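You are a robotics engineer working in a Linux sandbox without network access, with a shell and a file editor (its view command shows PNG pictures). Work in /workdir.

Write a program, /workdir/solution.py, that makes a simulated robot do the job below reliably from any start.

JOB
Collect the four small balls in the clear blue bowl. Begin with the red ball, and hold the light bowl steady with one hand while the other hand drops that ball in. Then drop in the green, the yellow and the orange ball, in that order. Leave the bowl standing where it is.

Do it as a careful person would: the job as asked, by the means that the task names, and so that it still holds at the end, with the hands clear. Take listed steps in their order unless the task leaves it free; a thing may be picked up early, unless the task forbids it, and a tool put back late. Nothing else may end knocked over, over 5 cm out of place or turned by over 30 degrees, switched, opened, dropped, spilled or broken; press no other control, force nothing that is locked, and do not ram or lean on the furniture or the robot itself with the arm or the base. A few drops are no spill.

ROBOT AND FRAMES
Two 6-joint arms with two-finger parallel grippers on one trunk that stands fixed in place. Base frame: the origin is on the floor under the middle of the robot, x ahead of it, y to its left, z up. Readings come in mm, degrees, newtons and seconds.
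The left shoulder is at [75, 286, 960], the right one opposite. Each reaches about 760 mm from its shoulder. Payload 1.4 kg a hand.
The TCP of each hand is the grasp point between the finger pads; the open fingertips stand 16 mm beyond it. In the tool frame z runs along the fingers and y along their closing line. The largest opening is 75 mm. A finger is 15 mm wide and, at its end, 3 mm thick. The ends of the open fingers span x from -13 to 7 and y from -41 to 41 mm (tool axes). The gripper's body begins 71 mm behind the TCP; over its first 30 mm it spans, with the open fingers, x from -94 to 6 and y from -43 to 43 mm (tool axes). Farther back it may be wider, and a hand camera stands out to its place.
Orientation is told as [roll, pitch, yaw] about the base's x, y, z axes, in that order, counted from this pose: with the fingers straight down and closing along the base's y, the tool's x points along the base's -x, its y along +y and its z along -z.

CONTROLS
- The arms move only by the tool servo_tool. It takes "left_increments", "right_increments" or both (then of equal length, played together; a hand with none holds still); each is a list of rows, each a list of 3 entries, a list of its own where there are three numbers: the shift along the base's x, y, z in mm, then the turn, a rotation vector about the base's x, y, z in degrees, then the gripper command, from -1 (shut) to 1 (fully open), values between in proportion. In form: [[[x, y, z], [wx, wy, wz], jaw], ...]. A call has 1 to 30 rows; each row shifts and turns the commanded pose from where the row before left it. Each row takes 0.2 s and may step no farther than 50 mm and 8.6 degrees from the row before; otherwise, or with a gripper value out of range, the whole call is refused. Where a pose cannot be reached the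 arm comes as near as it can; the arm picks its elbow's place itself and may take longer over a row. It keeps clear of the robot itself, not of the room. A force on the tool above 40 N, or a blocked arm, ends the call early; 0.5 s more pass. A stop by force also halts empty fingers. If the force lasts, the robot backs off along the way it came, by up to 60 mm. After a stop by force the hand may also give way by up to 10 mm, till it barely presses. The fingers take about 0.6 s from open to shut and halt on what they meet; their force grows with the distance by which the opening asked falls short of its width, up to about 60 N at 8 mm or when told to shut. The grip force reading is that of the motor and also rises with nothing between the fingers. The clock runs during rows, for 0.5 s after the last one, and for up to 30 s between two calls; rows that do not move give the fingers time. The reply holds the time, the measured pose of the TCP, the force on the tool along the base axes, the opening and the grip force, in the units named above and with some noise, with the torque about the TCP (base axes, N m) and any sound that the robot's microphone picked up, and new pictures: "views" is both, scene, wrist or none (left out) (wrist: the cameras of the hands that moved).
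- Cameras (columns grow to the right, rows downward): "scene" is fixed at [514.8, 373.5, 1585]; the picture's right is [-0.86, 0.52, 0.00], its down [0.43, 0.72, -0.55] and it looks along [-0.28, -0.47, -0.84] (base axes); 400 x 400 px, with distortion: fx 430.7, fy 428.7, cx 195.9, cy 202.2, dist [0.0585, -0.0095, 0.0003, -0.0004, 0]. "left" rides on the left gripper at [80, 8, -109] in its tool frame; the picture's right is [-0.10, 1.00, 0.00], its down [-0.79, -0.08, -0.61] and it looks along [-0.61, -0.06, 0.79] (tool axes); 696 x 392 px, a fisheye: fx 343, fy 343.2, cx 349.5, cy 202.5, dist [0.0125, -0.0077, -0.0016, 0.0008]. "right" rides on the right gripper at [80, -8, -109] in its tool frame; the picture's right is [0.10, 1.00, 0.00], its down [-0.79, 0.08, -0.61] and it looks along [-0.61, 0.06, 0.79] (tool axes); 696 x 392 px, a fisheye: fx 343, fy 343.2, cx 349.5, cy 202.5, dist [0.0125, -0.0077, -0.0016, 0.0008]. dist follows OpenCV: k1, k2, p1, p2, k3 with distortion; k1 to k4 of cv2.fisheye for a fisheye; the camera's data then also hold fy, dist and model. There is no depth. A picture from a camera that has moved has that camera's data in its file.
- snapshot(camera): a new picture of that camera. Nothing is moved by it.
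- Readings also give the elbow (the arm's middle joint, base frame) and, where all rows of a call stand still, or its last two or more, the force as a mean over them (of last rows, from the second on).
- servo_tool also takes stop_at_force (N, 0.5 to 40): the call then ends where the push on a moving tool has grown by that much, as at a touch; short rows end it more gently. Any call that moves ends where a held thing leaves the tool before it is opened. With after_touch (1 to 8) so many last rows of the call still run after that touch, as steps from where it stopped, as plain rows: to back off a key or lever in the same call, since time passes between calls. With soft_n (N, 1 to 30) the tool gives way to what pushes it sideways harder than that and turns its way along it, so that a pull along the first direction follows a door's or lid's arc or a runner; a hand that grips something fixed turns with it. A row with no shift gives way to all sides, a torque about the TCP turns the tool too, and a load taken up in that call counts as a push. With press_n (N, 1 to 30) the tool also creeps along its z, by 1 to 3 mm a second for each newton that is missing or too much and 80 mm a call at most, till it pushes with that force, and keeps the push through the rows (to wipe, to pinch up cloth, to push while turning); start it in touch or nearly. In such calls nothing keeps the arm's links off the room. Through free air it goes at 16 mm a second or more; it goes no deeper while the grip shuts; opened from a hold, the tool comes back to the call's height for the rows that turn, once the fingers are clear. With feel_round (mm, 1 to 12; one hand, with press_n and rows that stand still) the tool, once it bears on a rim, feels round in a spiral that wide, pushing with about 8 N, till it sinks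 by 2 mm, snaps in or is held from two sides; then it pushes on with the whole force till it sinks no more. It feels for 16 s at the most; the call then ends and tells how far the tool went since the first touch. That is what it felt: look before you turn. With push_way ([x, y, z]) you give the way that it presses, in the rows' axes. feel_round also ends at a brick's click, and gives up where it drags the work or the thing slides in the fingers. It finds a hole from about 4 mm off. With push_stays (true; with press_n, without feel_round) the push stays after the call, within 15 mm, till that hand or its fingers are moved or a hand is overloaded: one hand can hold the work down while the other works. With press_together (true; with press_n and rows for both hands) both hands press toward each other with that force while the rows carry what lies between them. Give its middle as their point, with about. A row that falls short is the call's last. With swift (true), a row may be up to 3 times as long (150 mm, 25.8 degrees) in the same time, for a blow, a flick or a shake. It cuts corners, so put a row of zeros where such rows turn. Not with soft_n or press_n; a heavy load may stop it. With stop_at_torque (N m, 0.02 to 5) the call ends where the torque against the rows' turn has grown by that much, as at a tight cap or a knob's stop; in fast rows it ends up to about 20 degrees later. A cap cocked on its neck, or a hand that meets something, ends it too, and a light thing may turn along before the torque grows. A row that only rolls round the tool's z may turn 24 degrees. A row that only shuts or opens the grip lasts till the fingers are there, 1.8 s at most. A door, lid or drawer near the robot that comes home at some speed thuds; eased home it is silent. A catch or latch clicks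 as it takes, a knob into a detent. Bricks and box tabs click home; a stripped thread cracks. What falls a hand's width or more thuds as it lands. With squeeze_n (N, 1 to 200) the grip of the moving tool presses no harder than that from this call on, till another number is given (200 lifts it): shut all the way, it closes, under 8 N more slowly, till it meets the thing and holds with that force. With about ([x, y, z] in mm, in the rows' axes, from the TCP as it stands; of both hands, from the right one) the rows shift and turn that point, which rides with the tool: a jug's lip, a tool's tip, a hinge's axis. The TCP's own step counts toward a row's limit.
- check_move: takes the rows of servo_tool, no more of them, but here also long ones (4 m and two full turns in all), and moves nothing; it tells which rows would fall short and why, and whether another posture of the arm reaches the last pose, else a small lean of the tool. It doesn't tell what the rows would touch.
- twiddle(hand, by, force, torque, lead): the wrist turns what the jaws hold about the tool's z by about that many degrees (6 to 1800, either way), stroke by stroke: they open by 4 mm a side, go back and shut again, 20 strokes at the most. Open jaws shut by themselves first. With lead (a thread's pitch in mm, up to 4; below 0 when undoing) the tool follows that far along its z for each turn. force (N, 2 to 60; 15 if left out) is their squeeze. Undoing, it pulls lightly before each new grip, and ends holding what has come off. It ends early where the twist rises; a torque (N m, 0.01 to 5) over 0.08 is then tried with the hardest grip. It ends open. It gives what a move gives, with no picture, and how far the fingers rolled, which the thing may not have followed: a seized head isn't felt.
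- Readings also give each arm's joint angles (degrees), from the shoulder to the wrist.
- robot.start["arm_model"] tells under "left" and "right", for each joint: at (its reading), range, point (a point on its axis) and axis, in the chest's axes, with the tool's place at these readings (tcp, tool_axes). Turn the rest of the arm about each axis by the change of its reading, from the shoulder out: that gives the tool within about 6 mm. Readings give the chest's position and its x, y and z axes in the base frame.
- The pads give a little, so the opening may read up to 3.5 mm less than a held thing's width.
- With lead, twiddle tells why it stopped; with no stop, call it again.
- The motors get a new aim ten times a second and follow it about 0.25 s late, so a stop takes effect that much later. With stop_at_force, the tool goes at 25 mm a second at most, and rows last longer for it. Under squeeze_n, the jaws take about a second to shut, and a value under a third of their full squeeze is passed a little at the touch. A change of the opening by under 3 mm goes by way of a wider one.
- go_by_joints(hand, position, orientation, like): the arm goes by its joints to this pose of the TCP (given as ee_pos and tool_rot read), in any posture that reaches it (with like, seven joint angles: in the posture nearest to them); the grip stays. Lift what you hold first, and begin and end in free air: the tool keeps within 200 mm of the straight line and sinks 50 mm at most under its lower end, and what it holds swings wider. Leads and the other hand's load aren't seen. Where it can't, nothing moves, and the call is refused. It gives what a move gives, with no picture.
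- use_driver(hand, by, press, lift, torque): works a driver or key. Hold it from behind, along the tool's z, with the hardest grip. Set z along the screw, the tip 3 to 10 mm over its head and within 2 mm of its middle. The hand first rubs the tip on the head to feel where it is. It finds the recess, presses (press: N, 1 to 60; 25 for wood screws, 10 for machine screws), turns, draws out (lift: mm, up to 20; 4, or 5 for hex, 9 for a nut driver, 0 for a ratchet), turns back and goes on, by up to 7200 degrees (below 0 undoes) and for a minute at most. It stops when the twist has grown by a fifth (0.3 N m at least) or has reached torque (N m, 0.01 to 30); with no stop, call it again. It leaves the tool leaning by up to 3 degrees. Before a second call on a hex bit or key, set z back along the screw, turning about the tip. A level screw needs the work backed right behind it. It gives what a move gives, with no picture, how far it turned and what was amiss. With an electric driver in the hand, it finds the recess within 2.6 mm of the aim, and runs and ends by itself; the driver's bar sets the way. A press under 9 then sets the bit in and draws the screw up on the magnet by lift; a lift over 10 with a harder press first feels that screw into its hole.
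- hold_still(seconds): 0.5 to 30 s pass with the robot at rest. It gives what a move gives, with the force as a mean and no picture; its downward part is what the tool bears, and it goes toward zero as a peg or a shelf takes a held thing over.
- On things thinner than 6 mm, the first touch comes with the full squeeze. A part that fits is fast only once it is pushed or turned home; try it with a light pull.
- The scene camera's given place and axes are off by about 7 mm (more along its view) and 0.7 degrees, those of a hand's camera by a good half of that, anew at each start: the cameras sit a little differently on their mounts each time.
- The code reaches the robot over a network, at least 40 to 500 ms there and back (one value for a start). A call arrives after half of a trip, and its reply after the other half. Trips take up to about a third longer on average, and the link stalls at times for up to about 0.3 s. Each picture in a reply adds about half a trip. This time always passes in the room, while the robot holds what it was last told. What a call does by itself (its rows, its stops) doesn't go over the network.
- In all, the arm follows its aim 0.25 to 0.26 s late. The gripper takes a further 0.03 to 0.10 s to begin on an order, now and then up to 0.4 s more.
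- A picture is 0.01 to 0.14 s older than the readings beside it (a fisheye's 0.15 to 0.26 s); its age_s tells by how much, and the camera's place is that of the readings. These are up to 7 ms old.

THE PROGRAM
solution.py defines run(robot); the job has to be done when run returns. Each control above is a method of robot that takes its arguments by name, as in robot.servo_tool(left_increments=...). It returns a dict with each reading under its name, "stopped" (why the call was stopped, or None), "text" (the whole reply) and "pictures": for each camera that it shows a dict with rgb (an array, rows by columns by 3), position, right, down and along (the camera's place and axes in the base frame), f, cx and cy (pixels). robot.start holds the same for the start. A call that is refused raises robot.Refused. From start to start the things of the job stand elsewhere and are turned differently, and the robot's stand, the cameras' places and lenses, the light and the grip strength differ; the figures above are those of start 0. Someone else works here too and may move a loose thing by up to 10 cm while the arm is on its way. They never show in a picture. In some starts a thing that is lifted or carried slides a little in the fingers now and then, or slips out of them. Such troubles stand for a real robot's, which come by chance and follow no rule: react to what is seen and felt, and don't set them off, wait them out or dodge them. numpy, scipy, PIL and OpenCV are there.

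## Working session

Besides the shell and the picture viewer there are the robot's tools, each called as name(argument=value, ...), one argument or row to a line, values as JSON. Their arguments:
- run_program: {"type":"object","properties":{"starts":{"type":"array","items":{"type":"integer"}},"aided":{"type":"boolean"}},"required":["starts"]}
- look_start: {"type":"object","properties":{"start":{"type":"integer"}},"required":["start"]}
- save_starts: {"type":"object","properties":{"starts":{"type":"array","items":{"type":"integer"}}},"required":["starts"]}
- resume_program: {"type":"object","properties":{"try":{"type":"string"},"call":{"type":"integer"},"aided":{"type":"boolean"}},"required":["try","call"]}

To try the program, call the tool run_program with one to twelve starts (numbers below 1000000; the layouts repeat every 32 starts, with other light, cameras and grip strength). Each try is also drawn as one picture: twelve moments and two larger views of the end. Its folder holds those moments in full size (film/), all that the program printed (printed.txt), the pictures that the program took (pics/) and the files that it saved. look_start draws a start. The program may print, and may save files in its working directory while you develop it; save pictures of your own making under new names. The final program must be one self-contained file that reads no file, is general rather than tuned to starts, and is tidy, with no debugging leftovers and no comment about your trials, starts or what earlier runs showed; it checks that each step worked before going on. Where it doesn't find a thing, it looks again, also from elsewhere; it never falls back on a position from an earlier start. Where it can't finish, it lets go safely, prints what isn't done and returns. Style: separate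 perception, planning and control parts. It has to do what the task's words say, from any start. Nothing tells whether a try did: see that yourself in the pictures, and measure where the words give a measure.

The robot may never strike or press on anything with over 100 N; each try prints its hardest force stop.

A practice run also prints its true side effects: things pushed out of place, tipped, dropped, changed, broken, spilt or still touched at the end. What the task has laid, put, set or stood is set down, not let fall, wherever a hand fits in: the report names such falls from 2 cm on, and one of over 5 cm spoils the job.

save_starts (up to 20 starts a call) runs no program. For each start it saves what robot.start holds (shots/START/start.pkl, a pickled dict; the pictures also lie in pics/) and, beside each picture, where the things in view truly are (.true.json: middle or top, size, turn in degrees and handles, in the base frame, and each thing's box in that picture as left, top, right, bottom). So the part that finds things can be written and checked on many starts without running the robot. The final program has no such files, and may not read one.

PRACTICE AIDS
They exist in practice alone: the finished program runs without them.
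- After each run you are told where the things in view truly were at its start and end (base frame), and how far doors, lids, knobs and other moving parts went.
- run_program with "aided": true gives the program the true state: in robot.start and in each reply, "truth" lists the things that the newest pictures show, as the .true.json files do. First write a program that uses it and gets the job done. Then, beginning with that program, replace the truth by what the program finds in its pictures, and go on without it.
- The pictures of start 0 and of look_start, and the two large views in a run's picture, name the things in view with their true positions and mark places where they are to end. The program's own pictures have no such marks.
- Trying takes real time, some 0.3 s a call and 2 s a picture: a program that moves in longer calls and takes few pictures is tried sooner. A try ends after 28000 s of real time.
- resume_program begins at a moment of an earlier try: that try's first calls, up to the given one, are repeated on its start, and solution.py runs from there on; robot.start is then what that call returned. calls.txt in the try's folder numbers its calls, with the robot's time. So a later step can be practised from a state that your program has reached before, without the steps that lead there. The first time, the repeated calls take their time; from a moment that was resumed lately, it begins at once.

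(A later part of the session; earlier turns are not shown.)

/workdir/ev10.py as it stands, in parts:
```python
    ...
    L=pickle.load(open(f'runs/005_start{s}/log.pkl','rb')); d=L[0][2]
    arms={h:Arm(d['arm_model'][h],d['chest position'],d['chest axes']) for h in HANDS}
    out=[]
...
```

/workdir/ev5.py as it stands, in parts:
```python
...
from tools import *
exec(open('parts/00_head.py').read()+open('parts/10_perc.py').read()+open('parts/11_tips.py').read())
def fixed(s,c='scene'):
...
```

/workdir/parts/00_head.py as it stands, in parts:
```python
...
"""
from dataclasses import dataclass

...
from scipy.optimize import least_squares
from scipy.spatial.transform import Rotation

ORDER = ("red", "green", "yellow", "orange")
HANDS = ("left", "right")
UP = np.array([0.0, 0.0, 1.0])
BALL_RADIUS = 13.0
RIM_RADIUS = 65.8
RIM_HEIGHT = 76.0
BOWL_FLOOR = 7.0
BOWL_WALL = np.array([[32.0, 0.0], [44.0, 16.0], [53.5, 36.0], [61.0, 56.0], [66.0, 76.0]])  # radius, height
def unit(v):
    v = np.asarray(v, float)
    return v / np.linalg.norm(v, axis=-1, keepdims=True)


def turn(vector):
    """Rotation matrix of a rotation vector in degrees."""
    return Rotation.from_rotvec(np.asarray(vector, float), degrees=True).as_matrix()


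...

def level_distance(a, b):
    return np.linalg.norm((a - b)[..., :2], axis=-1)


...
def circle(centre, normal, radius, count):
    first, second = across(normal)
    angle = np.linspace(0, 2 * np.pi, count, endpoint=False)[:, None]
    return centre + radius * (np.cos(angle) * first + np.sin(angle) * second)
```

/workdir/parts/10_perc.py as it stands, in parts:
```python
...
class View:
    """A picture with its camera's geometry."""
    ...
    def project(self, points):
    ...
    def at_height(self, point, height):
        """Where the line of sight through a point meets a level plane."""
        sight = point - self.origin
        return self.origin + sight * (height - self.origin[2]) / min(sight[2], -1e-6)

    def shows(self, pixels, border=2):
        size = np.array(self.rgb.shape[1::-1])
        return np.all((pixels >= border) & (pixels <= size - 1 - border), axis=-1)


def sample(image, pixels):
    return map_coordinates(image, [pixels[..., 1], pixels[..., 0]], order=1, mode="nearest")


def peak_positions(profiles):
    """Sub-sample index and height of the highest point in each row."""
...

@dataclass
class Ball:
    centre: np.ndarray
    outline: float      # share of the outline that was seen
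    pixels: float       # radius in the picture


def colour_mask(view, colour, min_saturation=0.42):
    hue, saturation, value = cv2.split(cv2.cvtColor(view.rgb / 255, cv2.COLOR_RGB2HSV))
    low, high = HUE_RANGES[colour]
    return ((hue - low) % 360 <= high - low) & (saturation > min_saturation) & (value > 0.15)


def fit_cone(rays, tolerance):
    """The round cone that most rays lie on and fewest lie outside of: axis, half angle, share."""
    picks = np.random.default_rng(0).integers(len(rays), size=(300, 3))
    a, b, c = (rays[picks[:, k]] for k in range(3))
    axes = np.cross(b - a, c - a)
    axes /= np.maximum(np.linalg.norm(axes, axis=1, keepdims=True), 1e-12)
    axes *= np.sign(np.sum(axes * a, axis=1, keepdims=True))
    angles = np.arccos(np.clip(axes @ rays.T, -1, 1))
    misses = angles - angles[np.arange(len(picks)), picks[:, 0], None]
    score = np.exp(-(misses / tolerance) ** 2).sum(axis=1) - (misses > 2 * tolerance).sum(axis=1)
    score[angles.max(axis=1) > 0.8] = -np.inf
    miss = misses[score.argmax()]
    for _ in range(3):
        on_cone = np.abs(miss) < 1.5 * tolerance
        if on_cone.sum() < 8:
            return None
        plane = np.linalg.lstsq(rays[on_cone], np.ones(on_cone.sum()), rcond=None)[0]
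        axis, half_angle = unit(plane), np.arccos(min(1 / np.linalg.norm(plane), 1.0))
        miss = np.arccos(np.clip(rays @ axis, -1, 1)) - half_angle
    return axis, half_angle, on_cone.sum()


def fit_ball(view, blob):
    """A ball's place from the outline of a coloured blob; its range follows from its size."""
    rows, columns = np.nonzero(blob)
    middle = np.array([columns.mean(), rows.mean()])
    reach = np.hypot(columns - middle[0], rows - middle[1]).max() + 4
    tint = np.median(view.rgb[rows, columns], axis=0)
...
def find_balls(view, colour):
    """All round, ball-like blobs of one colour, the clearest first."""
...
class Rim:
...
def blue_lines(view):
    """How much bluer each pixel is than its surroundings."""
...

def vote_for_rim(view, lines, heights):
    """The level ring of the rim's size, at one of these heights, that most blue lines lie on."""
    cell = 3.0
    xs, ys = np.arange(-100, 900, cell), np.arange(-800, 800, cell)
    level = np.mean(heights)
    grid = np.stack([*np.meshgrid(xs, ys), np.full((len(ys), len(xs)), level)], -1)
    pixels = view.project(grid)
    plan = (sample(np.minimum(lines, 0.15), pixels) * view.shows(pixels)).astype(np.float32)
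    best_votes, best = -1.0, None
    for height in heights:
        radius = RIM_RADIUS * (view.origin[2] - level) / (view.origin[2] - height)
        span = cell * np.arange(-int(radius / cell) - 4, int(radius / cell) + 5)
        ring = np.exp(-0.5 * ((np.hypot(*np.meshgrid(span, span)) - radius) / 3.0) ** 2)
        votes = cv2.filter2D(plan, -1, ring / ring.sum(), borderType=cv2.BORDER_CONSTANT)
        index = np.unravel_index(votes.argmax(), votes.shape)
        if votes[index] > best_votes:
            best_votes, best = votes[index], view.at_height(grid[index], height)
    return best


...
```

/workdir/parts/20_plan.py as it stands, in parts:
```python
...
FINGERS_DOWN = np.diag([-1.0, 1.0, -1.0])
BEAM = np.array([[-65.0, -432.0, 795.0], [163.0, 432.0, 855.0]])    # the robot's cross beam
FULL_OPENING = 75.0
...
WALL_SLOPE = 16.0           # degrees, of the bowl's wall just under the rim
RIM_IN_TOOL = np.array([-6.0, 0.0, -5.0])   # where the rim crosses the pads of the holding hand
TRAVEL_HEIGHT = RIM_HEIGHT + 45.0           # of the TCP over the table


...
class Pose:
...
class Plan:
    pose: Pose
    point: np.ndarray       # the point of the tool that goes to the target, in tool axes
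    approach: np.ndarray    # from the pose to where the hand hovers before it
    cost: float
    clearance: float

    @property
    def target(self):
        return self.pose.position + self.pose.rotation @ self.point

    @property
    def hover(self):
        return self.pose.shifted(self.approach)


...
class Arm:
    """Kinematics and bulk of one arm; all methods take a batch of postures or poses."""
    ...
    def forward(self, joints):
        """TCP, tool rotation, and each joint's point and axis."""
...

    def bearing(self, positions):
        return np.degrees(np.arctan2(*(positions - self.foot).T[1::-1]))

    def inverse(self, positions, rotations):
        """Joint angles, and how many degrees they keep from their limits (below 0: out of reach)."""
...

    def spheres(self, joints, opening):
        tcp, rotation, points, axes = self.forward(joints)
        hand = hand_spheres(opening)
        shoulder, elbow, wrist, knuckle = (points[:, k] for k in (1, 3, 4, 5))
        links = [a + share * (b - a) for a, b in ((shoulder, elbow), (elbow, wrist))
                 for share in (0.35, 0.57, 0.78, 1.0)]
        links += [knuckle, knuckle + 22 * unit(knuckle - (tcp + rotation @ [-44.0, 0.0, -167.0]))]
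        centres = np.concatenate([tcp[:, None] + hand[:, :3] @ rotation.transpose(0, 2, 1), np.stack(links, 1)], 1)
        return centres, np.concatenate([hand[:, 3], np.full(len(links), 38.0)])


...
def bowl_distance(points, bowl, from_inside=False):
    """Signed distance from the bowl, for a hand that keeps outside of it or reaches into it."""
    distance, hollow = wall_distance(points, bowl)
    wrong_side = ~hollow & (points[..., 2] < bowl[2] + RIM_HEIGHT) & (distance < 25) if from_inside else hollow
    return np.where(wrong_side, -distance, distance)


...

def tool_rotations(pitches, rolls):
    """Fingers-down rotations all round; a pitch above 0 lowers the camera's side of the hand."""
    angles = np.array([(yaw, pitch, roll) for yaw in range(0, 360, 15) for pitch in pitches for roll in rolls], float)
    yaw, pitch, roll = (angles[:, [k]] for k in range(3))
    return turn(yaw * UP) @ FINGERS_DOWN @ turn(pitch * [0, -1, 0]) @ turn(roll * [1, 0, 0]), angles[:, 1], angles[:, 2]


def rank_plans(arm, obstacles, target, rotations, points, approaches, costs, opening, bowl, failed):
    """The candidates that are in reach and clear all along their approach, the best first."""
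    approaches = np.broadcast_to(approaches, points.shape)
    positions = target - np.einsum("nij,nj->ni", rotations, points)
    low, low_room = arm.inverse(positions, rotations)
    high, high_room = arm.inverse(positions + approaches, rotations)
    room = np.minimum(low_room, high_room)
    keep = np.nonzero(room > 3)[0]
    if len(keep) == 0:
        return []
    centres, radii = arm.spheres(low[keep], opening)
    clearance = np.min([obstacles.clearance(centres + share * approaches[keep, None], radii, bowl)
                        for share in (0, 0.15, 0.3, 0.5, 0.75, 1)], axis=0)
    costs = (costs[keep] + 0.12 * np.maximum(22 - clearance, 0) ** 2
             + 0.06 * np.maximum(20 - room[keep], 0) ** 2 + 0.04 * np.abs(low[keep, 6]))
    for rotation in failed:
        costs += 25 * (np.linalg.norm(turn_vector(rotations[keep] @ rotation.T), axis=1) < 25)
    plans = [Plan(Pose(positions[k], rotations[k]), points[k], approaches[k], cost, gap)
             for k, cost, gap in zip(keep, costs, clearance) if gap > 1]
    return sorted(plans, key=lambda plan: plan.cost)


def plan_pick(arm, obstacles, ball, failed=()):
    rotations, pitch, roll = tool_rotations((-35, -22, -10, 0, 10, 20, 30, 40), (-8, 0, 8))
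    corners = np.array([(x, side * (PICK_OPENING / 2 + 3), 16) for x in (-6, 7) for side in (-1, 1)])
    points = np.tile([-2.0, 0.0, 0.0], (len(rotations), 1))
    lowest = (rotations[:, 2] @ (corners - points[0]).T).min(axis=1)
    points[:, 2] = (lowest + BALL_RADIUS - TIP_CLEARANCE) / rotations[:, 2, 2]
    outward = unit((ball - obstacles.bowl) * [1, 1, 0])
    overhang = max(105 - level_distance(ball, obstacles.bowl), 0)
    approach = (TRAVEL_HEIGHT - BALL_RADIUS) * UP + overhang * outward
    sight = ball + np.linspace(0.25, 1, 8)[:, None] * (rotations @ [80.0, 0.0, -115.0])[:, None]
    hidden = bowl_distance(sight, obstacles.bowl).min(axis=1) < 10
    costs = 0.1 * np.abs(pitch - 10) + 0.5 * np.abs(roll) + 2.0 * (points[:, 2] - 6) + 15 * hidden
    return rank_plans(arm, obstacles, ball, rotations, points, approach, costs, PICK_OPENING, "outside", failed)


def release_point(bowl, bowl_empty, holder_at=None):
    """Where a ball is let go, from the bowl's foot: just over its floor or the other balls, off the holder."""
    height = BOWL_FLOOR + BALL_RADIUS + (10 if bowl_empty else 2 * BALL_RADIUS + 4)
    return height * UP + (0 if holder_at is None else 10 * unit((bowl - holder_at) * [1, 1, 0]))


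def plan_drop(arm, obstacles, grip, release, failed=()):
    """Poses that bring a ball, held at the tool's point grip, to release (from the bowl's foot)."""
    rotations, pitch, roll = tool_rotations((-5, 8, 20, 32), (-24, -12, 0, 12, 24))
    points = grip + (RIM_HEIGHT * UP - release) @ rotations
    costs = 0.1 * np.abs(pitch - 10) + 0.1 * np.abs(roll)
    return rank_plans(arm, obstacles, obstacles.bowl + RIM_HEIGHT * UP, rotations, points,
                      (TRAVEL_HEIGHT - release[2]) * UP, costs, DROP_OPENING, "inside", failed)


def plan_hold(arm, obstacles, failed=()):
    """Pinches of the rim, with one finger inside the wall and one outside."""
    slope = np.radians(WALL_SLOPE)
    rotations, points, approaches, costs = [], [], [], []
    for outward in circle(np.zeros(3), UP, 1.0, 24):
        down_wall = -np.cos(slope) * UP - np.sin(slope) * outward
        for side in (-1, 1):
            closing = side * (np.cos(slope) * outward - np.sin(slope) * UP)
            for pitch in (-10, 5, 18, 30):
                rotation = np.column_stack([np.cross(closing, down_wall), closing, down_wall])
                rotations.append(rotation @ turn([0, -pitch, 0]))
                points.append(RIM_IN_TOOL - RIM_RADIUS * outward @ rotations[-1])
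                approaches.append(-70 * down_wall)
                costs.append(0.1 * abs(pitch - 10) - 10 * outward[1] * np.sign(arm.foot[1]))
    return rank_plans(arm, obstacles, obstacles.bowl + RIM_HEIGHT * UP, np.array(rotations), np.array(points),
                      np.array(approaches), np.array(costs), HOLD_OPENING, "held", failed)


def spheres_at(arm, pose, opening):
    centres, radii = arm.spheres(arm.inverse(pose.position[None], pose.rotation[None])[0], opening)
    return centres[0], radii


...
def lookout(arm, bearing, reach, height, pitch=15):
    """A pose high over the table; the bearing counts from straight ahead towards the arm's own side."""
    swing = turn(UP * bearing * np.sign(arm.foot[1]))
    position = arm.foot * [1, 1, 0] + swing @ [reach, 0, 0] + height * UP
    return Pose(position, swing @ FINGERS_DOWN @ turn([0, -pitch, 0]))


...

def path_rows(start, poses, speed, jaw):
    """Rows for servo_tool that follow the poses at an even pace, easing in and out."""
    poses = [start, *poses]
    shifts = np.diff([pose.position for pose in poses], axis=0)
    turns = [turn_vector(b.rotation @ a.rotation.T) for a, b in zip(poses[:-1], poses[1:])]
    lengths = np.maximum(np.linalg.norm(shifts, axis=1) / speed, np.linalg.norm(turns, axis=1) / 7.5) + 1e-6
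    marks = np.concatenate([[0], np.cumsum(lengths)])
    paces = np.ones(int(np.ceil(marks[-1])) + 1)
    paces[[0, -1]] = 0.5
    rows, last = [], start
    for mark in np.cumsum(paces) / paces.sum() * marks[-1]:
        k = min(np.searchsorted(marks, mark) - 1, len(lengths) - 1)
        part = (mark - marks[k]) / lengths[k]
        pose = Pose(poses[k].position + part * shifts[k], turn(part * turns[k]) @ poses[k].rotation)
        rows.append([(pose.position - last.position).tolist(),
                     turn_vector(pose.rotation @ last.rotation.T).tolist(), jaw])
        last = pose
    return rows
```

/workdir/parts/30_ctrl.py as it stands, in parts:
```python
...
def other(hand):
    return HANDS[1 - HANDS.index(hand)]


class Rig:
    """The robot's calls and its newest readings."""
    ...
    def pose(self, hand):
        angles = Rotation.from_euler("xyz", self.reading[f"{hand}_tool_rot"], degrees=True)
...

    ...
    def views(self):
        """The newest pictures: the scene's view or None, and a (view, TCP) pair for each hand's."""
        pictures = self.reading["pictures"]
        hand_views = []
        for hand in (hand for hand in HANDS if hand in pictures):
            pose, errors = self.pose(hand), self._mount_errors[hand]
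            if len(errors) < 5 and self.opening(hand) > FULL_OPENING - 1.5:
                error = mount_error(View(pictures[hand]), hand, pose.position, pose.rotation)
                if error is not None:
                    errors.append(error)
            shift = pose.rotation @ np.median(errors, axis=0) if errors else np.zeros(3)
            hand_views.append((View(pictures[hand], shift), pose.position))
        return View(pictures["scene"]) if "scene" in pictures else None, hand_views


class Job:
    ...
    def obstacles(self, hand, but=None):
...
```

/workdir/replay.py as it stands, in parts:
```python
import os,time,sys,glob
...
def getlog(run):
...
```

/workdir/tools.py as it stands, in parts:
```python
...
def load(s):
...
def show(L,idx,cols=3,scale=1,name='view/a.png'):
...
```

```bash
cd /workdir && cp -r parts parts_v1 && python3 - <<'EOF'
import re
p='parts/10_perc.py'; s=open(p).read()
a=s.index('def vote_for_rim'); 
s=s[:a]+'''def guess_rims(view, lines, low, high, count):
    """Level rings of the rim's size, between two heights, that many blue lines lie on; the best first."""
    cell = 3.0
    nearest, farthest = max(view.origin[2] - high, 30), max(view.origin[2] - low, 35)
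    depth = np.sqrt(nearest * farthest)
    xs, ys = np.arange(-100, 900, cell), np.arange(-800, 800, cell)
    grid = np.stack([*np.meshgrid(xs, ys), np.full((len(ys), len(xs)), view.origin[2] - depth)], -1)
    pixels = view.project(grid)
    usable = view.shows(pixels) & (level_distance(grid, view.origin) < 5 * depth)
    plan = (sample(np.minimum(lines, 0.15), pixels) * usable).astype(np.float32)
    guesses = []
    for below in np.geomspace(nearest, farthest, 2 + int(np.log(farthest / nearest) / 0.04)):
        radius = RIM_RADIUS * depth / below
        span = cell * np.arange(-int(radius / cell) - 4, int(radius / cell) + 5)
        ring = np.exp(-0.5 * ((np.hypot(*np.meshgrid(span, span)) - radius) / 3.0) ** 2)
        votes = cv2.filter2D(plan, -1, ring / ring.sum(), borderType=cv2.BORDER_CONSTANT)
        index = np.unravel_index(votes.argmax(), votes.shape)
        guesses.append(Rim(view.at_height(grid[index], view.origin[2] - below), UP, votes[index]))
    distinct = []
    for guess in sorted(guesses, key=lambda guess: -guess.outline):
        if all(np.linalg.norm(guess.centre - kept.centre) > 12 for kept in distinct):
            distinct.append(guess)
    return distinct[:count]


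def fit_rim(view, lines, guess):
    """Pull a ring, free to tilt a little, onto the blue line near it."""
    lean_allowed = 5.0 if view.fisheye else 0.7
    state = np.array([*guess.centre, *np.degrees(np.cross(UP, guess.normal))[:2]])
    count = 120

    def normal_of(state):
        return turn([state[3], state[4], 0]) @ UP

    def misses(state, rays):
        normal = normal_of(state)
        reach = (state[:3] - view.origin) @ normal / (rays @ normal)
        off = np.linalg.norm(view.origin + rays * reach[:, None] - state[:3], axis=1) - RIM_RADIUS
        return np.concatenate([off / scale, state[3:] / lean_allowed])

    for band in (16.0, 12.0, 8.0, 5.0, 4.0):
        scale = max(0.5, np.linalg.norm(state[:3] - view.origin) / view.focal[0] * 0.6)
        outward = circle(np.zeros(3), normal_of(state), 1.0, count)
        steps = np.linspace(-1, 1, 41) * max(band, 5 * scale)
        points = state[:3] + outward[:, None] * (RIM_RADIUS + steps)[:, None]
        pixels = view.project(points)
        profiles = sample(lines, pixels) * view.shows(pixels)
        index, height = peak_positions(cv2.GaussianBlur(profiles, (9, 1), 1.5))
        found = (height > 0.04) & (index > 1) & (index < len(steps) - 2)
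        if found.sum() < 0.2 * count:
            return None
        radii = RIM_RADIUS + np.interp(index[found], np.arange(len(steps)), steps)
        rays = unit(state[:3] + outward[found] * radii[:, None] - view.origin)
        fit = least_squares(misses, state, args=(rays,), loss="cauchy", f_scale=band / 4, max_nfev=25)
        state = fit.x
    return Rim(state[:3], normal_of(state), np.sum(np.abs(fit.fun[:-2]) < 2) / count)


def find_rim(view, low, high, last=None):
    """The bowl's rim between two heights; last is where it was seen before."""
    lines = blue_lines(view)
    guesses = guess_rims(view, lines, low, high, 4 if view.fisheye else 2) + ([last] if last else [])
    rims = [fit_rim(view, lines, guess) for guess in guesses]
    rims = [rim for rim in rims if rim is not None and rim.outline > 0.4
            and low - 20 < rim.centre[2] < high + 20 and rim.normal[2] > np.cos(np.radians(12))]
    return max(rims, key=lambda rim: rim.outline, default=None)


'''
s=s.rstrip('\n')+'\n'
open(p,'w').write(s)

open('parts/12_world.py','w').write('''

@dataclass
class Sighting:
    place: np.ndarray
    spread: float       # how far off it may be
    found: object = None


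class World:
    """Where the table top, the bowl's rim and the balls were last seen."""

    def __init__(self):
        self.known = {}
        self.table = None
        self._table_heights = []
        self._scene_errors = []
        self._last_rims = {}

    @property
    def bowl(self):
        """The middle of the bowl's foot."""
        return np.append(self.known["bowl"].place[:2], self.table)

    def ball(self, colour):
        return np.append(self.known[colour].place[:2], self.table + BALL_RADIUS)

    def forget(self, name):
        self.known.pop(name, None)

    def update(self, scene, hand_views):
        """Take in a scene view (or None) and {hand: (view, TCP)}; return what the hands' cameras show."""
        far = self._from_scene(scene) if scene else {}
        near = {}
        for hand, (view, tcp) in hand_views.items():
            for name, seen in self._from_hand(hand, view, tcp).items():
                if name not in near or seen.spread < near[name].spread:
                    near[name] = seen
        for name in far.keys() & near.keys():
            error = (near[name].place - far[name].place) * [1, 1, 0]
            if near[name].spread < 12 and np.linalg.norm(error) < 50:
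                self._scene_errors.append(error)
        for name, seen in far.items():
            if self._scene_errors:
                seen = Sighting(seen.place + np.median(self._scene_errors, axis=0), 10.0)
            self._note(name, seen)
        for name, seen in near.items():
            self._note(name, seen)
        return near

    def _note(self, name, seen):
        old = self.known.get(name)
        if (old is None or seen.spread <= max(old.spread, 13)
                or level_distance(seen.place, old.place) > 1.5 * (seen.spread + old.spread)):
            self.known[name] = seen

    def _note_rim_height(self, height, spread):
        self._table_heights.append((height - RIM_HEIGHT, spread))
        heights, spreads = np.array(self._table_heights).T
        self.table = np.average(heights, weights=spreads ** -3)

    def _rim_heights(self):
        return (600, 1000) if self.table is None else (self.table + RIM_HEIGHT - 28, self.table + RIM_HEIGHT + 28)

    def _lying_ball(self, view, colour, slack):
        """The clearest ball of this colour that lies about at the table's height, near the robot."""
        for ball in find_balls(view, colour) if self.table is not None else ():
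            sight = np.linalg.norm(ball.centre - view.origin)
            level = abs(ball.centre[2] - self.table - BALL_RADIUS) < 22 + slack * sight
            if level and ball.centre[0] < 800 and abs(ball.centre[1]) < 850 and (ball.outline > 0.6 or sight < 260):
                return ball
        return None

    def _from_scene(self, view):
        seen = {}
        rim = find_rim(view, *self._rim_heights())
        if rim is not None:
            self._note_rim_height(rim.centre[2], 14.0)
            seen["bowl"] = Sighting(view.at_height(rim.centre, self.table + RIM_HEIGHT), 20.0)
        for colour in ORDER:
            ball = self._lying_ball(view, colour, 0.12)
            if ball is not None:
                seen[colour] = Sighting(view.at_height(ball.centre, self.table + BALL_RADIUS), 20.0)
        return seen

    def _from_hand(self, hand, view, tcp):
        def sighting(thing):
            spread = (2 + 0.07 * np.linalg.norm(thing.centre - tcp)) / min(thing.outline + 0.3, 1)
            return Sighting(thing.centre, spread, thing)

        seen = {}
        rim = find_rim(view, *self._rim_heights(), self._last_rims.get(hand))
        if rim is not None:
            seen["bowl"] = sighting(rim)
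            self._last_rims[hand] = rim
            self._note_rim_height(rim.centre[2], seen["bowl"].spread)
        for colour in ORDER:
            ball = self._lying_ball(view, colour, 0.08)
            if ball is not None:
                seen[colour] = sighting(ball)
        return seen


def balls_in_bowl(sightings):
    """The colours that one picture from above shows within the bowl."""
    bowl = sightings.get("bowl")
    return {colour for colour in ORDER
            if bowl and colour in sightings and level_distance(sightings[colour].place, bowl.place) < 42}
''')
p='parts/30_ctrl.py'; s=open(p).read()
s=s.replace("hand_views = []","hand_views = {}").replace("hand_views.append((View(pictures[hand], shift), pose.position))","hand_views[hand] = View(pictures[hand], shift), pose.position")
open(p,'w').write(s)
EOF
cat > ev8.py <<'EOF'
import os
os.environ['OMP_NUM_THREADS']='1'; os.environ['OPENBLAS_NUM_THREADS']='1'
from replay import *
from multiprocessing import Pool
def job(run):
    out=[]; L=getlog(run)
    class R: start=L[0][2]; Refused=Exception
    rig=Rig(R); w=World(); bowl=None; last={}; t=time.time(); n=0
    for i,(_,k,r) in enumerate(L):
        for th in r.get('truth',[]):
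            if th['name']=='bowl': bowl=np.array(th['centre'])+[0,0,38]
        if not r.get('pictures'): continue
        rig.reading=r; sc,hv=rig.views(); near=w.update(sc,hv); n+=1
        if len(hv)!=1 or bowl is None: continue
        (h,(v,tcp)),=hv.items()
        vis=v.shows(v.project(circle(bowl,UP,66,60))).mean(); d=np.linalg.norm(bowl-v.origin)
        s=near.get('bowl')
        if s is None:
            if vis>0.6 and d<230: out.append(f'{run} {i} {h} none vis {vis:.2f} d {d:.0f} h {v.origin[2]-816:.0f}')
            continue
        e=s.place-bowl
        if h in last and last[h][0]==i-1 and np.linalg.norm(e-last[h][1])>6 and d<230:
            out.append(f'{run} {i} {h} jump {last[h][1]} o{last[h][2]:.2f} -> {e} o{s.found.outline:.2f} d {d:.0f} h {v.origin[2]-816:.0f}')
        last[h]=(i,e,s.found.outline)
    out.append(f'{run} {(time.time()-t)/n:.2f} s per look')
    return out
if __name__=='__main__':
    runs=[os.path.basename(x) for x in sorted(glob.glob(f'runs/{sys.argv[1]}'))]
    with Pool(2) as P:
        for o in P.map(job,runs): print('\n'.join(o))
EOF
time python3 ev8.py '005_*'
```

```text
005_start1 0.61 s per look
005_start10 0.65 s per look
005_start11 0.62 s per look
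005_start12 18 right jump [-4.8 -8.1 -7.1] o0.82 -> [ 3.3 -8.2 -7.7] o0.44 d 147 h 20
005_start12 46 right jump [ -3.1 -10.6  -5.7] o0.72 -> [  3.  -11.   -5.9] o0.78 d 140 h 71
005_start12 57 left jump [ -0.9 -14.2   6.8] o0.74 -> [-1.7 -8.1  6.1] o0.78 d 122 h 54
005_start12 0.54 s per look
005_start2 0.54 s per look
005_start3 11 right jump [3.9 4.6 2.9] o0.72 -> [11.  -0.5  5.9] o0.53 d 197 h 78
005_start3 13 right jump [15.3  3.1  3.9] o0.48 -> [22.9 13.6  0.6] o0.42 d 184 h 35
005_start3 17 right jump [-2.  -2.5 -4.5] o0.78 -> [ 4.  -6.1 -4.5] o0.60 d 132 h 47
005_start3 36 right jump [  5.8 -12.6  -4. ] o0.57 -> [ 11.7 -10.5  -6.3] o0.47 d 227 h 65
005_start3 0.58 s per look
005_start4 0.51 s per look
005_start5 26 left none vis 0.65 d 188 h 30
005_start5 0.58 s per look
005_start6 27 right jump [ 4.8 19.4  7.8] o0.57 -> [-4.4 15.  10.4] o0.64 d 125 h 41
005_start6 51 right jump [ 1.7 17.5  5. ] o0.88 -> [-5.7 16.   4.6] o0.81 d 135 h 89
005_start6 57 left jump [-1.7 -1.5  0.3] o0.62 -> [ 0.2 -8.7 -1.9] o0.49 d 197 h 47
005_start6 0.51 s per look
005_start7 0.51 s per look
005_start8 0.51 s per look
005_start9 0.54 s per look
real	2m25.836s
user	4m23.751s
sys	0m12.718s
```

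```bash
cd /workdir && python3 - <<'EOF'
p='parts/00_head.py'; s=open(p).read()
s=s.replace("BOWL_FLOOR = 7.0","BOWL_FLOOR = 4.0")
open(p,'w').write(s)

p='parts/20_plan.py'; s=open(p).read()
s=s.replace('''RIM_IN_TOOL = np.array([-6.0, 0.0, -5.0])   # where the rim crosses the pads of the holding hand
TRAVEL_HEIGHT = RIM_HEIGHT + 45.0           # of the TCP over the table
''','''PINCH_RADIUS = RIM_RADIUS - 2.0             # of the middle of the wall under the rim's bead
RIM_IN_TOOL = np.array([-6.0, 0.0, -5.0])   # where the rim crosses the pads of the holding hand
TRAVEL_HEIGHT = RIM_HEIGHT + 45.0           # of the TCP over the table
# Gaps to the beam, the balls, the other arm, the table and the bowl: the least allowed, and ample ones.
LEAST_GAPS = np.array([6.0, 1.0, 10.0, 1.0, 1.0])
AMPLE_GAPS = np.array([27.0, 22.0, 36.0, 18.0, 20.0])
''')
s=s.replace('''    cost: float
    clearance: float

''','''    cost: float

''')
s=s.replace('''    def spheres(self, joints, opening):
        tcp,''','''    def spheres(self, joints, opening):
        """Centres and radii of spheres that fill the hand and the arm."""
        tcp,''')
s=s.replace('''        return centres, np.concatenate([hand[:, 3], np.full(len(links), 38.0)])
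''','''        return centres, np.concatenate([hand[:, 3], np.full(len(links), 43.0)])

    def spheres_at(self, pose, opening):
        """The same for a single pose, as a batch of one."""
        return self.spheres(self.inverse(pose.position[None], pose.rotation[None])[0], opening)
''')
a=s.index('@dataclass\nclass Obstacles'); b=s.index('def tool_rotations')
s=s[:a]+'''@dataclass
class Obstacles:
    bowl: np.ndarray        # middle of its foot
    balls: list
    other_arm: tuple        # centres and radii of its spheres, as a batch of one

    def gaps(self, centres, radii, bowl="outside"):
        """For a batch of sphere sets, the gaps in the order of LEAST_GAPS."""
        far = np.full(centres.shape[:-1], 1000.0)
        beam = np.linalg.norm(np.maximum(np.maximum(BEAM[0] - centres, centres - BEAM[1]), 0), axis=-1)
        balls = np.min([far] + [np.linalg.norm(centres - ball, axis=-1) - BALL_RADIUS for ball in self.balls], axis=0)
        arm = (cdist(centres.reshape(-1, 3), self.other_arm[0][0]) - self.other_arm[1]).min(axis=1).reshape(far.shape)
        table = np.where(radii > 10, centres[..., 2] - self.bowl[2], far)
        wall = far if bowl == "held" else bowl_distance(centres, self.bowl, from_inside=bowl == "inside")
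        return (np.stack([beam, balls, arm, table, wall], axis=1) - radii).min(axis=-1)


'''+s[b:]
a=s.index('def rank_plans'); b=s.index('def plan_pick')
s=s[:a]+'''def rank_plans(arm, obstacles, target, rotations, points, approaches, costs, opening, bowl, failed):
    """The best few candidates that are in reach, clear all along their approach and unlike each other."""
    approaches = np.broadcast_to(approaches, points.shape)
    positions = target - np.einsum("nij,nj->ni", rotations, points)
    low, low_room = arm.inverse(positions, rotations)
    high, high_room = arm.inverse(positions + approaches, rotations)
    room = np.minimum(low_room, high_room)
    keep = np.nonzero(room > 3)[0]
    if len(keep) == 0:
        return []
    (low_centres, radii), (high_centres, _) = arm.spheres(low[keep], opening), arm.spheres(high[keep], opening)
    gaps = np.min([obstacles.gaps(low_centres + share * (high_centres - low_centres), radii, bowl)
                   for share in (0, 0.15, 0.3, 0.5, 0.75, 1)], axis=0)
    costs = (costs[keep] + 40 * np.sum(np.maximum((AMPLE_GAPS - gaps) / (AMPLE_GAPS - LEAST_GAPS), 0) ** 2, axis=1)
             + 0.06 * np.maximum(20 - room[keep], 0) ** 2 + 0.04 * np.abs(low[keep, 6]))
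    for rotation in failed:
        costs += 25 * (angle_between(rotations[keep], rotation) < 25)
    plans = []
    for index in np.argsort(costs):
        k = keep[index]
        if len(plans) < 10 and np.all(gaps[index] > LEAST_GAPS) and not any(
                angle_between(rotations[k], plan.pose.rotation) < 20 for plan in plans):
            plans.append(Plan(Pose(positions[k], rotations[k]), points[k], approaches[k], costs[index]))
    return plans


'''+s[b:]
s=s.replace('''def plan_pick(arm, obstacles, ball, failed=()):
''','''def plan_picks(arm, obstacles, ball, failed):
    """Grips on a ball that lies on the table; failed lists tool rotations that have led to trouble."""
''')
s=s.replace("(10 if bowl_empty else 2 * BALL_RADIUS + 4)","(11 if bowl_empty else 2 * BALL_RADIUS + 5)")
s=s.replace("def plan_drop(arm, obstacles, grip, release, failed=()):","def plan_drops(arm, obstacles, grip, release, failed):")
s=s.replace('''    costs = 0.1 * np.abs(pitch - 10) + 0.1 * np.abs(roll)
    return rank_plans(arm, obstacles, obstacles.bowl + RIM''','''    costs = 0.02 * (pitch - 5) ** 2 + 0.1 * np.abs(roll)
    return rank_plans(arm, obstacles, obstacles.bowl + RIM''')
s=s.replace("def plan_hold(arm, obstacles, failed=()):","def plan_holds(arm, obstacles, failed):")
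s=s.replace("RIM_IN_TOOL - RIM_RADIUS * outward","RIM_IN_TOOL - PINCH_RADIUS * outward")
s=s.replace("approaches.append(-70 * down_wall)","approaches.append(-85 * down_wall)")
a=s.index('def spheres_at(arm'); b=s.index('def path_rows')
s=s[:a]+'''def lookout(arm, table, bearing=40, reach=280):
    """A pose high over the table, by default the arm's place of rest; the bearing counts to its own side."""
    swing = turn(UP * bearing * np.sign(arm.foot[1]))
    position = arm.foot * [1, 1, 0] + swing @ [reach, 0, 0] + max(table + 210, BEAM[1, 2] + 90) * UP
    return Pose(position, swing @ FINGERS_DOWN @ turn([0, -15, 0]))


def plan_path(arm, obstacles, start, goal, opening):
    """Poses from start to goal that follow an even swing of the joints, raised if need be; or None."""
    ends, room = arm.inverse(np.array([start.position, goal.position]), np.array([start.rotation, goal.rotation]))
    if room[1] < 0:
        return None
    end_gaps = obstacles.gaps(*arm.spheres(ends, opening))
    needed = np.minimum(LEAST_GAPS + 11, end_gaps.min(axis=0) - 2)
    share = np.linspace(0, 1, 25)[:, None]
    positions, rotations, _, _ = arm.forward(ends[0] + share * (ends[1] - ends[0]))
    positions += (1 - share) * (start.position - positions[0]) + share * (goal.position - positions[-1])
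    positions[:, 2] = np.linspace(start.position[2], goal.position[2], len(share))
    inward = unit((arm.foot - positions) * [1, 1, 0]) * np.sin(np.pi * share)
    lower = min(start.position[2], goal.position[2])
    for tuck in (0, 60, -60):
        for lift in (0, 35, 70, 110):
            way = positions + tuck * inward
            way[:, 2] = np.maximum(way[:, 2], lower + lift)
            joints, room = arm.inverse(way, rotations)
            if room[2:-1].min() >= 0 and np.all(obstacles.gaps(*arm.spheres(joints, opening)) > needed):
                return [Pose(*pose) for pose in zip(way, rotations)] + [goal]
    return None


def first_with_way(arm, obstacles, start, plans, opening):
    """The first of the plans whose hovering pose can be got to from the start; or None."""
    return next((plan for plan in plans if plan_path(arm, obstacles, start, plan.hover, opening)), None)


def plan_fetch(arm, obstacles, start, ball, release, failed):
    """The best grip on the ball from which it can also be carried into the bowl, with the cost of both."""
    for pick in plan_picks(arm, obstacles, ball, failed)[:5]:
        if plan_path(arm, obstacles, start, pick.hover, FULL_OPENING):
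            drops = plan_drops(arm, obstacles, pick.point, release, failed)
            drop = first_with_way(arm, obstacles, pick.hover, drops[:5], 2 * BALL_RADIUS)
            if drop:
                return replace(pick, cost=pick.cost + drop.cost + 0.1 * level_distance(ball, arm.foot))
    return None


def plan_steadying(holder, picker, obstacles, ball, failed_holds, failed_picks):
    """With both arms at rest: the hold on the rim that leaves the picker the most room, with the whole cost."""
    holder_rest, picker_rest = lookout(holder, obstacles.bowl[2]), lookout(picker, obstacles.bowl[2])
    around = Obstacles(obstacles.bowl, obstacles.balls + [ball], picker.spheres_at(picker_rest, FULL_OPENING))
    options = []
    for hold in plan_holds(holder, around, failed_holds):
        if len(options) < 4 and plan_path(holder, around, holder_rest, hold.hover, FULL_OPENING):
            beside = replace(obstacles, other_arm=holder.spheres_at(hold.pose, 4.0))
            release = release_point(obstacles.bowl, True, hold.pose.position)
            fetch = plan_fetch(picker, beside, picker_rest, ball, release, failed_picks)
            if fetch:
                options.append(replace(hold, cost=hold.cost + fetch.cost))
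    return min(options, key=lambda plan: plan.cost, default=None)


'''+s[b:]
s=s.replace('''    def bearing(self, positions):
        return np.degrees(np.arctan2(*(positions - self.foot).T[1::-1]))
''','''    def bearing(self, positions):
        offsets = positions - self.foot
        return np.degrees(np.arctan2(offsets[..., 1], offsets[..., 0]))
''')
open(p,'w').write(s)

p='parts/00_head.py'; s=open(p).read()
s=s.replace("from dataclasses import dataclass","from dataclasses import dataclass, replace")
s=s.replace("from scipy.spatial.transform","from scipy.spatial.distance import cdist\nfrom scipy.spatial.transform")
s=s.replace('''def level_distance''','''def angle_between(rotations, rotation):
    """Degrees from one or many rotation matrices to another."""
    cosine = (np.sum(rotations * rotation, axis=(-2, -1)) - 1) / 2
    return np.degrees(np.arccos(np.clip(cosine, -1, 1)))


def level_distance''')
open(p,'w').write(s)
EOF
cat > ev6.py <<'EOF'
import os
os.environ['OMP_NUM_THREADS']='1'; os.environ['OPENBLAS_NUM_THREADS']='1'
from replay import *
from multiprocessing import Pool
def rpy(R): return Rotation.from_matrix(R@FINGERS_DOWN.T).as_euler('xyz',degrees=True).round()
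def layout(s):
    d,th=load(s)
    arms={h:Arm(d['arm_model'][h],d['chest position'],d['chest axes']) for h in HANDS}
    bowl=np.array([t for t in th if t['name']=='bowl'][0]['centre'],float); bowl[2]=740
    balls=[np.array(t['centre'],float) for t in th if t['name']=='ball']
    w=World()
    pics=d['pictures']; w.update(View(pics['scene']),{})
    B={c:min(balls,key=lambda b:level_distance(b,w.ball(c))) for c in ORDER}
    return arms,bowl,B
def job(s):
    arms,bowl,B=layout(s); t=time.time(); out=f'{s} bowl {bowl[:2]} red {B["red"][:2]}'
    for h in HANDS:
        o=other(h); ob=Obstacles(bowl,[B[c] for c in ORDER[1:]],None)
        hold=plan_steadying(arms[h],arms[o],ob,B['red'],[],[])
        if hold is None: out+=f'\n   {h} holds: none'; continue
        be=replace(ob,other_arm=arms[h].spheres_at(hold.pose,4.)); rel=release_point(bowl,True,hold.pose.position)
        f=plan_fetch(arms[o],be,lookout(arms[o],740),B['red'],rel,[])
        dr=first_with_way(arms[o],be,f.hover,plan_drops(arms[o],be,f.point,rel,[]),26)
        out+=f'\n   {h} holds: {hold.cost:.0f} at {(hold.pose.position-bowl)[:2].round()} {rpy(hold.pose.rotation)} pick {rpy(f.pose.rotation)} {be.gaps(*arms[o].spheres_at(f.pose,52))[0].round()} drop {rpy(dr.pose.rotation)} {be.gaps(*arms[o].spheres_at(dr.pose,36),"inside")[0].round()}'
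    t1=time.time()-t
    out+='\n   '
    for i,c in enumerate(ORDER[1:]):
        for h in HANDS:
            o=other(h); ob=Obstacles(bowl,[B[x] for x in ORDER[i+2:]],arms[o].spheres_at(lookout(arms[o],740),75))
            f=plan_fetch(arms[h],ob,lookout(arms[h],740),B[c],release_point(bowl,False),[])
            out+=f' {c[0]}{h[0].upper()}:'+(f'{f.cost:.0f}' if f else '-')
    return out+f'  t {t1:.0f} {time.time()-t-t1:.0f}'
if __name__=='__main__':
    with Pool(2) as P:
        for o in P.imap(job,[int(x) for x in sys.argv[1:]] or range(32)): print(o,flush=True)
EOF
time python3 ev6.py 0 6 7 12
```

```text
0 bowl [400. -98.] red [ 444. -283.]
   left holds: 81 at [-23.  59.] [-16.  10.  12.] pick [0. 0. 0.] [124.  44. 183.  64.  77.] drop [ 12. -20. -15.] [101. 111.  26.  68.   4.]
   right holds: none
    gL:52 gR:60 yL:- yR:49 oL:41 oR:66  t 8 3
6 bowl [378. -33.] red [ 588. -178.]
   left holds: 111 at [11. 62.] [-16.  -5. -14.] pick [  0. -20.  15.] [103.  61. 146.  63. 114.] drop [ 12. -20. -15.] [ 73. 147.  23.  71.   1.]
   right holds: none
    gL:38 gR:73 yL:- yR:65 oL:49 oR:69  t 5 3
7 bowl [231. 202.] red [392.  85.]
   left holds: 118 at [-23.  59.] [-16.  10.  12.] pick [  0. -10.  45.] [ 99.  29. 134.  64.  84.] drop [  0. -32. 105.] [31. 57. 18. 61.  3.]
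   right holds: none
    gL:29 gR:- yL:38 yR:56 oL:27 oR:-  t 15 2
12 bowl [460.  -7.] red [ 437. -221.]
   left holds: 86 at [-6. 62.] [-16.  -5.   1.] pick [ 0.  0. 15.] [124.  70. 190.  64.  90.] drop [ 12. -20.  -0.] [126.  97.  26.  68.   1.]
   right holds: none
    gL:50 gR:71 yL:- yR:52 oL:45 oR:-  t 6 2
real	0m26.146s
user	0m45.584s
sys	0m0.591s
```

```bash
cd /workdir && python3 - <<'EOF'
p='parts/20_plan.py'; s=open(p).read()
s=s.replace("(11 if bowl_empty else 2 * BALL_RADIUS + 5)","(15 if bowl_empty else 2 * BALL_RADIUS + 5)")
s=s.replace('''    points = grip + (RIM_HEIGHT * UP - release) @ rotations
''','''    centring = (12 - 0.35 * pitch[:, None]) * unit(rotations[:, :, 0] * [1, 1, 0])   # the fingers widen to one side
    points = grip + np.einsum("ni,nij->nj", RIM_HEIGHT * UP - release - centring, rotations)
''')
s=s.replace("0 if holder_at is None else 10 * unit","0 if holder_at is None else 8 * unit")
open(p,'w').write(s)
EOF
time python3 ev6.py | grep -v 'right holds: none'
```

```text
0 bowl [400. -98.] red [ 444. -283.]
   left holds: 85 at [11. 62.] [-16.  -5. -14.] pick [0. 0. 0.] [124.  44. 162.  64.  77.] drop [ 12. -20. -15.] [ 91. 122.  22.  72.   3.]
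    gL:50 gR:60 yL:- yR:49 oL:39 oR:66  t 5 2
1 bowl [353. -81.] red [ 312. -243.]
   left holds: 72 at [-23.  59.] [-16.  10.  12.] pick [ 0.  0. 15.] [ 49.  14. 138.  64.  37.] drop [ 12. -20. -15.] [ 48. 114.  21.  72.   5.]
    gL:38 gR:66 yL:70 yR:27 oL:28 oR:75  t 6 2
2 bowl [361.  86.] red [ 396. -157.]
   left holds: 68 at [-23.  59.] [-16.  10.  12.] pick [ 0.  0. 30.] [128.  64. 218.  64. 119.] drop [12. -8. -0.] [ 74. 142.  24.  75.   5.]
    gL:53 gR:79 yL:- yR:40 oL:40 oR:-  t 4 3
3 bowl [471. -43.] red [ 560. -191.]
   left holds: 85 at [13. 60.] [-18. -29.  -6.] pick [  0. -20.  15.] [114.  76. 153.  63.  55.] drop [ 12.  -8. -15.] [123.  98.  23.  78.   6.]
    gL:55 gR:70 yL:70 yR:37 oL:44 oR:59  t 4 2
4 bowl [349.  88.] red [ 504. -156.]
   left holds: 80 at [-23.  59.] [-16.  10.  12.] pick [  0. -10.  15.] [115. 119. 263.  64. 173.] drop [12. -8. -0.] [ 63. 168.  23.  76.   5.]
    gL:38 gR:- yL:75 yR:28 oL:44 oR:-  t 5 2
5 bowl [429. -59.] red [ 406. -181.]
   left holds: 76 at [-23.  59.] [-16.  10.  12.] pick [  0.   0. -45.] [132. 116. 109.  64.  19.] drop [ 12.  -8. -15.] [132. 115.  24.  75.   5.]
    gL:54 gR:68 yL:- yR:40 oL:53 oR:-  t 4 2
6 bowl [378. -33.] red [ 588. -178.]
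   left holds: 102 at [11. 62.] [-16.  -5. -14.] pick [  0. -20.  15.] [103.  61. 146.  63. 114.] drop [ 12. -20. -15.] [ 68. 148.  22.  75.   4.]
    gL:38 gR:73 yL:- yR:65 oL:49 oR:69  t 5 2
7 bowl [231. 202.] red [392.  85.]
   left holds: 110 at [-23.  59.] [-16.  10.  12.] pick [  0. -10.  45.] [ 99.  29. 134.  64.  84.] drop [  0. -32.  90.] [24. 83. 17. 65.  6.]
    gL:27 gR:- yL:36 yR:56 oL:26 oR:-  t 20 3
8 bowl [421.  53.] red [ 527. -187.]
   left holds: 81 at [-23.  59.] [-16.  10.  12.] pick [  0. -10.  15.] [111. 100. 248.  64. 147.] drop [12. -8. -0.] [116. 142.  26.  76.   5.]
    gL:38 gR:91 yL:61 yR:38 oL:59 oR:-  t 3 2
9 bowl [372.  80.] red [ 466. -158.]
   left holds: 75 at [-23.  59.] [-16.  10.  12.] pick [ 0.  0. 15.] [112.  92. 240.  64. 142.] drop [12. -8. -0.] [ 85. 207.  24.  75.   5.]
    gL:48 gR:- yL:- yR:45 oL:38 oR:-  t 5 2
10 bowl [514. -68.] red [ 494. -319.]
   left holds: 77 at [-4. 62.] [-17. -17.   5.] pick [0. 0. 0.] [111.  97. 246.  64. 137.] drop [12. -8. -0.] [110. 137.  28.  75.   6.]
    gL:60 gR:62 yL:88 yR:38 oL:55 oR:-  t 5 3
11 bowl [342.  32.] red [ 456. -274.]
   left holds: 78 at [-23.  59.] [-16.  10.  12.] pick [0. 0. 0.] [121.  79. 320.  64. 215.] drop [ 12.  -8. -15.] [ 53. 108.  20.  75.   5.]
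    gL:58 gR:59 yL:68 yR:34 oL:49 oR:-  t 5 2
12 bowl [460.  -7.] red [ 437. -221.]
   left holds: 76 at [13. 60.] [-18. -29.  -6.] pick [ 0.  0. 15.] [124.  70. 190.  64.  90.] drop [12. -8. -0.] [118.  93.  18.  75.   6.]
    gL:47 gR:69 yL:- yR:50 oL:42 oR:-  t 5 2
13 bowl [379.  27.] red [ 486. -180.]
   left holds: 82 at [-23.  59.] [-16.  10.  12.] pick [  0. -10.  15.] [121.  60. 209.  64. 118.] drop [ 12.  -8. -15.] [ 90. 148.  23.  76.   5.]
    gL:36 gR:- yL:- yR:44 oL:32 oR:68  t 4 2
14 bowl [390. -15.] red [ 485. -192.]
   left holds: 82 at [-23.  59.] [-16.  10.  12.] pick [ 0.  0. 15.] [109.  86. 176.  64.  88.] drop [ 12.  -8. -15.] [100.  84.  21.  75.   5.]
    gL:35 gR:69 yL:63 yR:37 oL:25 oR:76  t 5 2
15 bowl [507. -15.] red [ 488. -235.]
   left holds: 75 at [-3. 62.] [-18. -29.   9.] pick [  0.   0. -45.] [116.  25. 183.  64. 103.] drop [12. -8. -0.] [104. 153.  28.  75.   6.]
    gL:61 gR:- yL:- yR:51 oL:39 oR:70  t 8 2
16 bowl [469.  61.] red [ 567. -117.]
   left holds: 96 at [-6. 62.] [-16.  -5.   1.] pick [  0. -20.  15.] [105. 103. 176.  63.  85.] drop [ 12.  -8. -15.] [105.  89.  22.  78.   6.]
    gL:40 gR:- yL:- yR:62 oL:51 oR:-  t 3 1
17 bowl [354.  32.] red [ 449. -119.]
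   left holds: 81 at [-23.  59.] [-16.  10.  12.] pick [ 0.  0. 30.] [112.  74. 137.  64.  64.] drop [ 12.  -8. -15.] [ 65. 115.  21.  75.   5.]
    gL:49 gR:74 yL:59 yR:34 oL:37 oR:-  t 5 2
18 bowl [356.  51.] red [ 486. -195.]
   left holds: 82 at [-23.  59.] [-16.  10.  12.] pick [ 0.  0. 15.] [109. 137. 257.  64. 165.] drop [ 12.  -8. -15.] [67. 94. 24. 75.  5.]
    gL:51 gR:77 yL:54 yR:31 oL:36 oR:-  t 4 2
19 bowl [400.  -4.] red [ 424. -122.]
   left holds: 80 at [-23.  59.] [-16.  10.  12.] pick [  0.   0. -30.] [123.  92. 109.  64.  19.] drop [ 12.  -8. -15.] [110. 121.  23.  75.   5.]
    gL:42 gR:- yL:67 yR:29 oL:36 oR:61  t 4 3
20 bowl [395. -75.] red [ 521. -235.]
   left holds: 87 at [-23.  59.] [-16.  10.  12.] pick [  0. -10.  15.] [115.  67. 163.  64.  88.] drop [ 12.  -8. -15.] [105. 115.  20.  76.   5.]
    gL:53 gR:75 yL:- yR:38 oL:38 oR:69  t 5 2
21 bowl [337. -79.] red [ 403. -201.]
   left holds: 80 at [-23.  59.] [-16.  10.  12.] pick [ 0.  0. 15.] [130.  89. 109.  64.  26.] drop [ 12. -20. -15.] [ 32. 120.  19.  72.   5.]
    gL:31 gR:52 yL:69 yR:25 oL:50 oR:68  t 8 3
22 bowl [407.   6.] red [ 418. -118.]
   left holds: 79 at [-23.  59.] [-16.  10.  12.] pick [  0.   0. -30.] [124.  75. 119.  64.  20.] drop [12. -8. -0.] [120.  91.  20.  75.   5.]
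    gL:45 gR:73 yL:74 yR:33 oL:36 oR:-  t 5 2
23 bowl [348.  23.] red [ 510. -147.]
   left holds: 87 at [-23.  59.] [-16.  10.  12.] pick [  0. -10.  15.] [112.  42. 189.  64. 120.] drop [ 12.  -8. -15.] [ 59. 128.  20.  76.   5.]
    gL:44 gR:73 yL:75 yR:42 oL:29 oR:76  t 4 2
24 bowl [386.  24.] red [ 401. -203.]
   left holds: 72 at [-23.  59.] [-16.  10.  12.] pick [ 0.  0. 15.] [130.  74. 211.  64. 109.] drop [ 12.  -8. -15.] [ 96. 116.  24.  75.   5.]
    gL:58 gR:78 yL:- yR:51 oL:49 oR:-  t 4 2
25 bowl [398.  14.] red [ 503. -210.]
   left holds: 83 at [-23.  59.] [-16.  10.  12.] pick [  0. -10.  15.] [119.  33. 228.  64. 132.] drop [ 12.  -8. -15.] [108. 168.  24.  76.   5.]
    gL:49 gR:- yL:84 yR:41 oL:37 oR:75  t 4 2
26 bowl [344. -62.] red [ 404. -168.]
   left holds: 79 at [-23.  59.] [-16.  10.  12.] pick [  0.   0. -15.] [129.  47. 110.  64.  22.] drop [ 12. -20. -15.] [ 39. 135.  21.  72.   5.]
    gL:39 gR:61 yL:74 yR:51 oL:32 oR:74  t 5 3
27 bowl [413.  -1.] red [581. -61.]
   left holds: 99 at [-23.  59.] [-16.  10.  12.] pick [  0. -30.  30.] [106.  71.  91.  53.  49.] drop [12. -8. -0.] [126. 161.  21.  79.   6.]
   right holds: 121 at [-19. -59.] [ 18. -29. -24.] pick [  0. -40. -60.] [ 89. 134.  57.  30.  32.] drop [-12.  -8. -30.] [121. 177.  30.  79.   6.]
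    gL:43 gR:- yL:- yR:46 oL:39 oR:-  t 5 2
28 bowl [409.  95.] red [ 524. -261.]
   left holds: 79 at [-23.  59.] [-16.  10.  12.] pick [  0. -10.   0.] [115.  65. 368.  64. 259.] drop [12. -8. -0.] [110. 109.  28.  76.   5.]
    gL:39 gR:- yL:- yR:41 oL:40 oR:-  t 5 2
29 bowl [451.  79.] red [ 554. -215.]
   left holds: 83 at [-23.  59.] [-16.  10.  12.] pick [  0. -10.  15.] [102.  43. 301.  64. 197.] drop [12. -8. -0.] [101. 188.  30.  76.   5.]
    gL:50 gR:- yL:- yR:52 oL:55 oR:-  t 4 2
30 bowl [424. -14.] red [ 428. -148.]
   left holds: 76 at [-23.  59.] [-16.  10.  12.] pick [0. 0. 0.] [122.  43. 123.  64.  20.] drop [12. -8. -0.] [126. 150.  21.  75.   5.]
    gL:48 gR:- yL:- yR:49 oL:46 oR:75  t 4 2
31 bowl [471. -12.] red [ 352. -120.]
   left holds: 71 at [13. 60.] [-18. -29.  -6.] pick [0. 0. 0.] [ 86. 194.  82.  64.  19.] drop [12. -8. -0.] [116. 128.  19.  75.   6.]
   right holds: 144 at [ 27. -56.] [ 17. -17.  25.] pick [  8. -40. -75.] [114. 129.  20.  32.  42.] drop [  0. -32. -60.] [128.  48.  18.  71.   8.]
    gL:42 gR:64 yL:- yR:52 oL:37 oR:77  t 6 2
real	2m7.393s
user	4m6.937s
sys	0m1.187s
```

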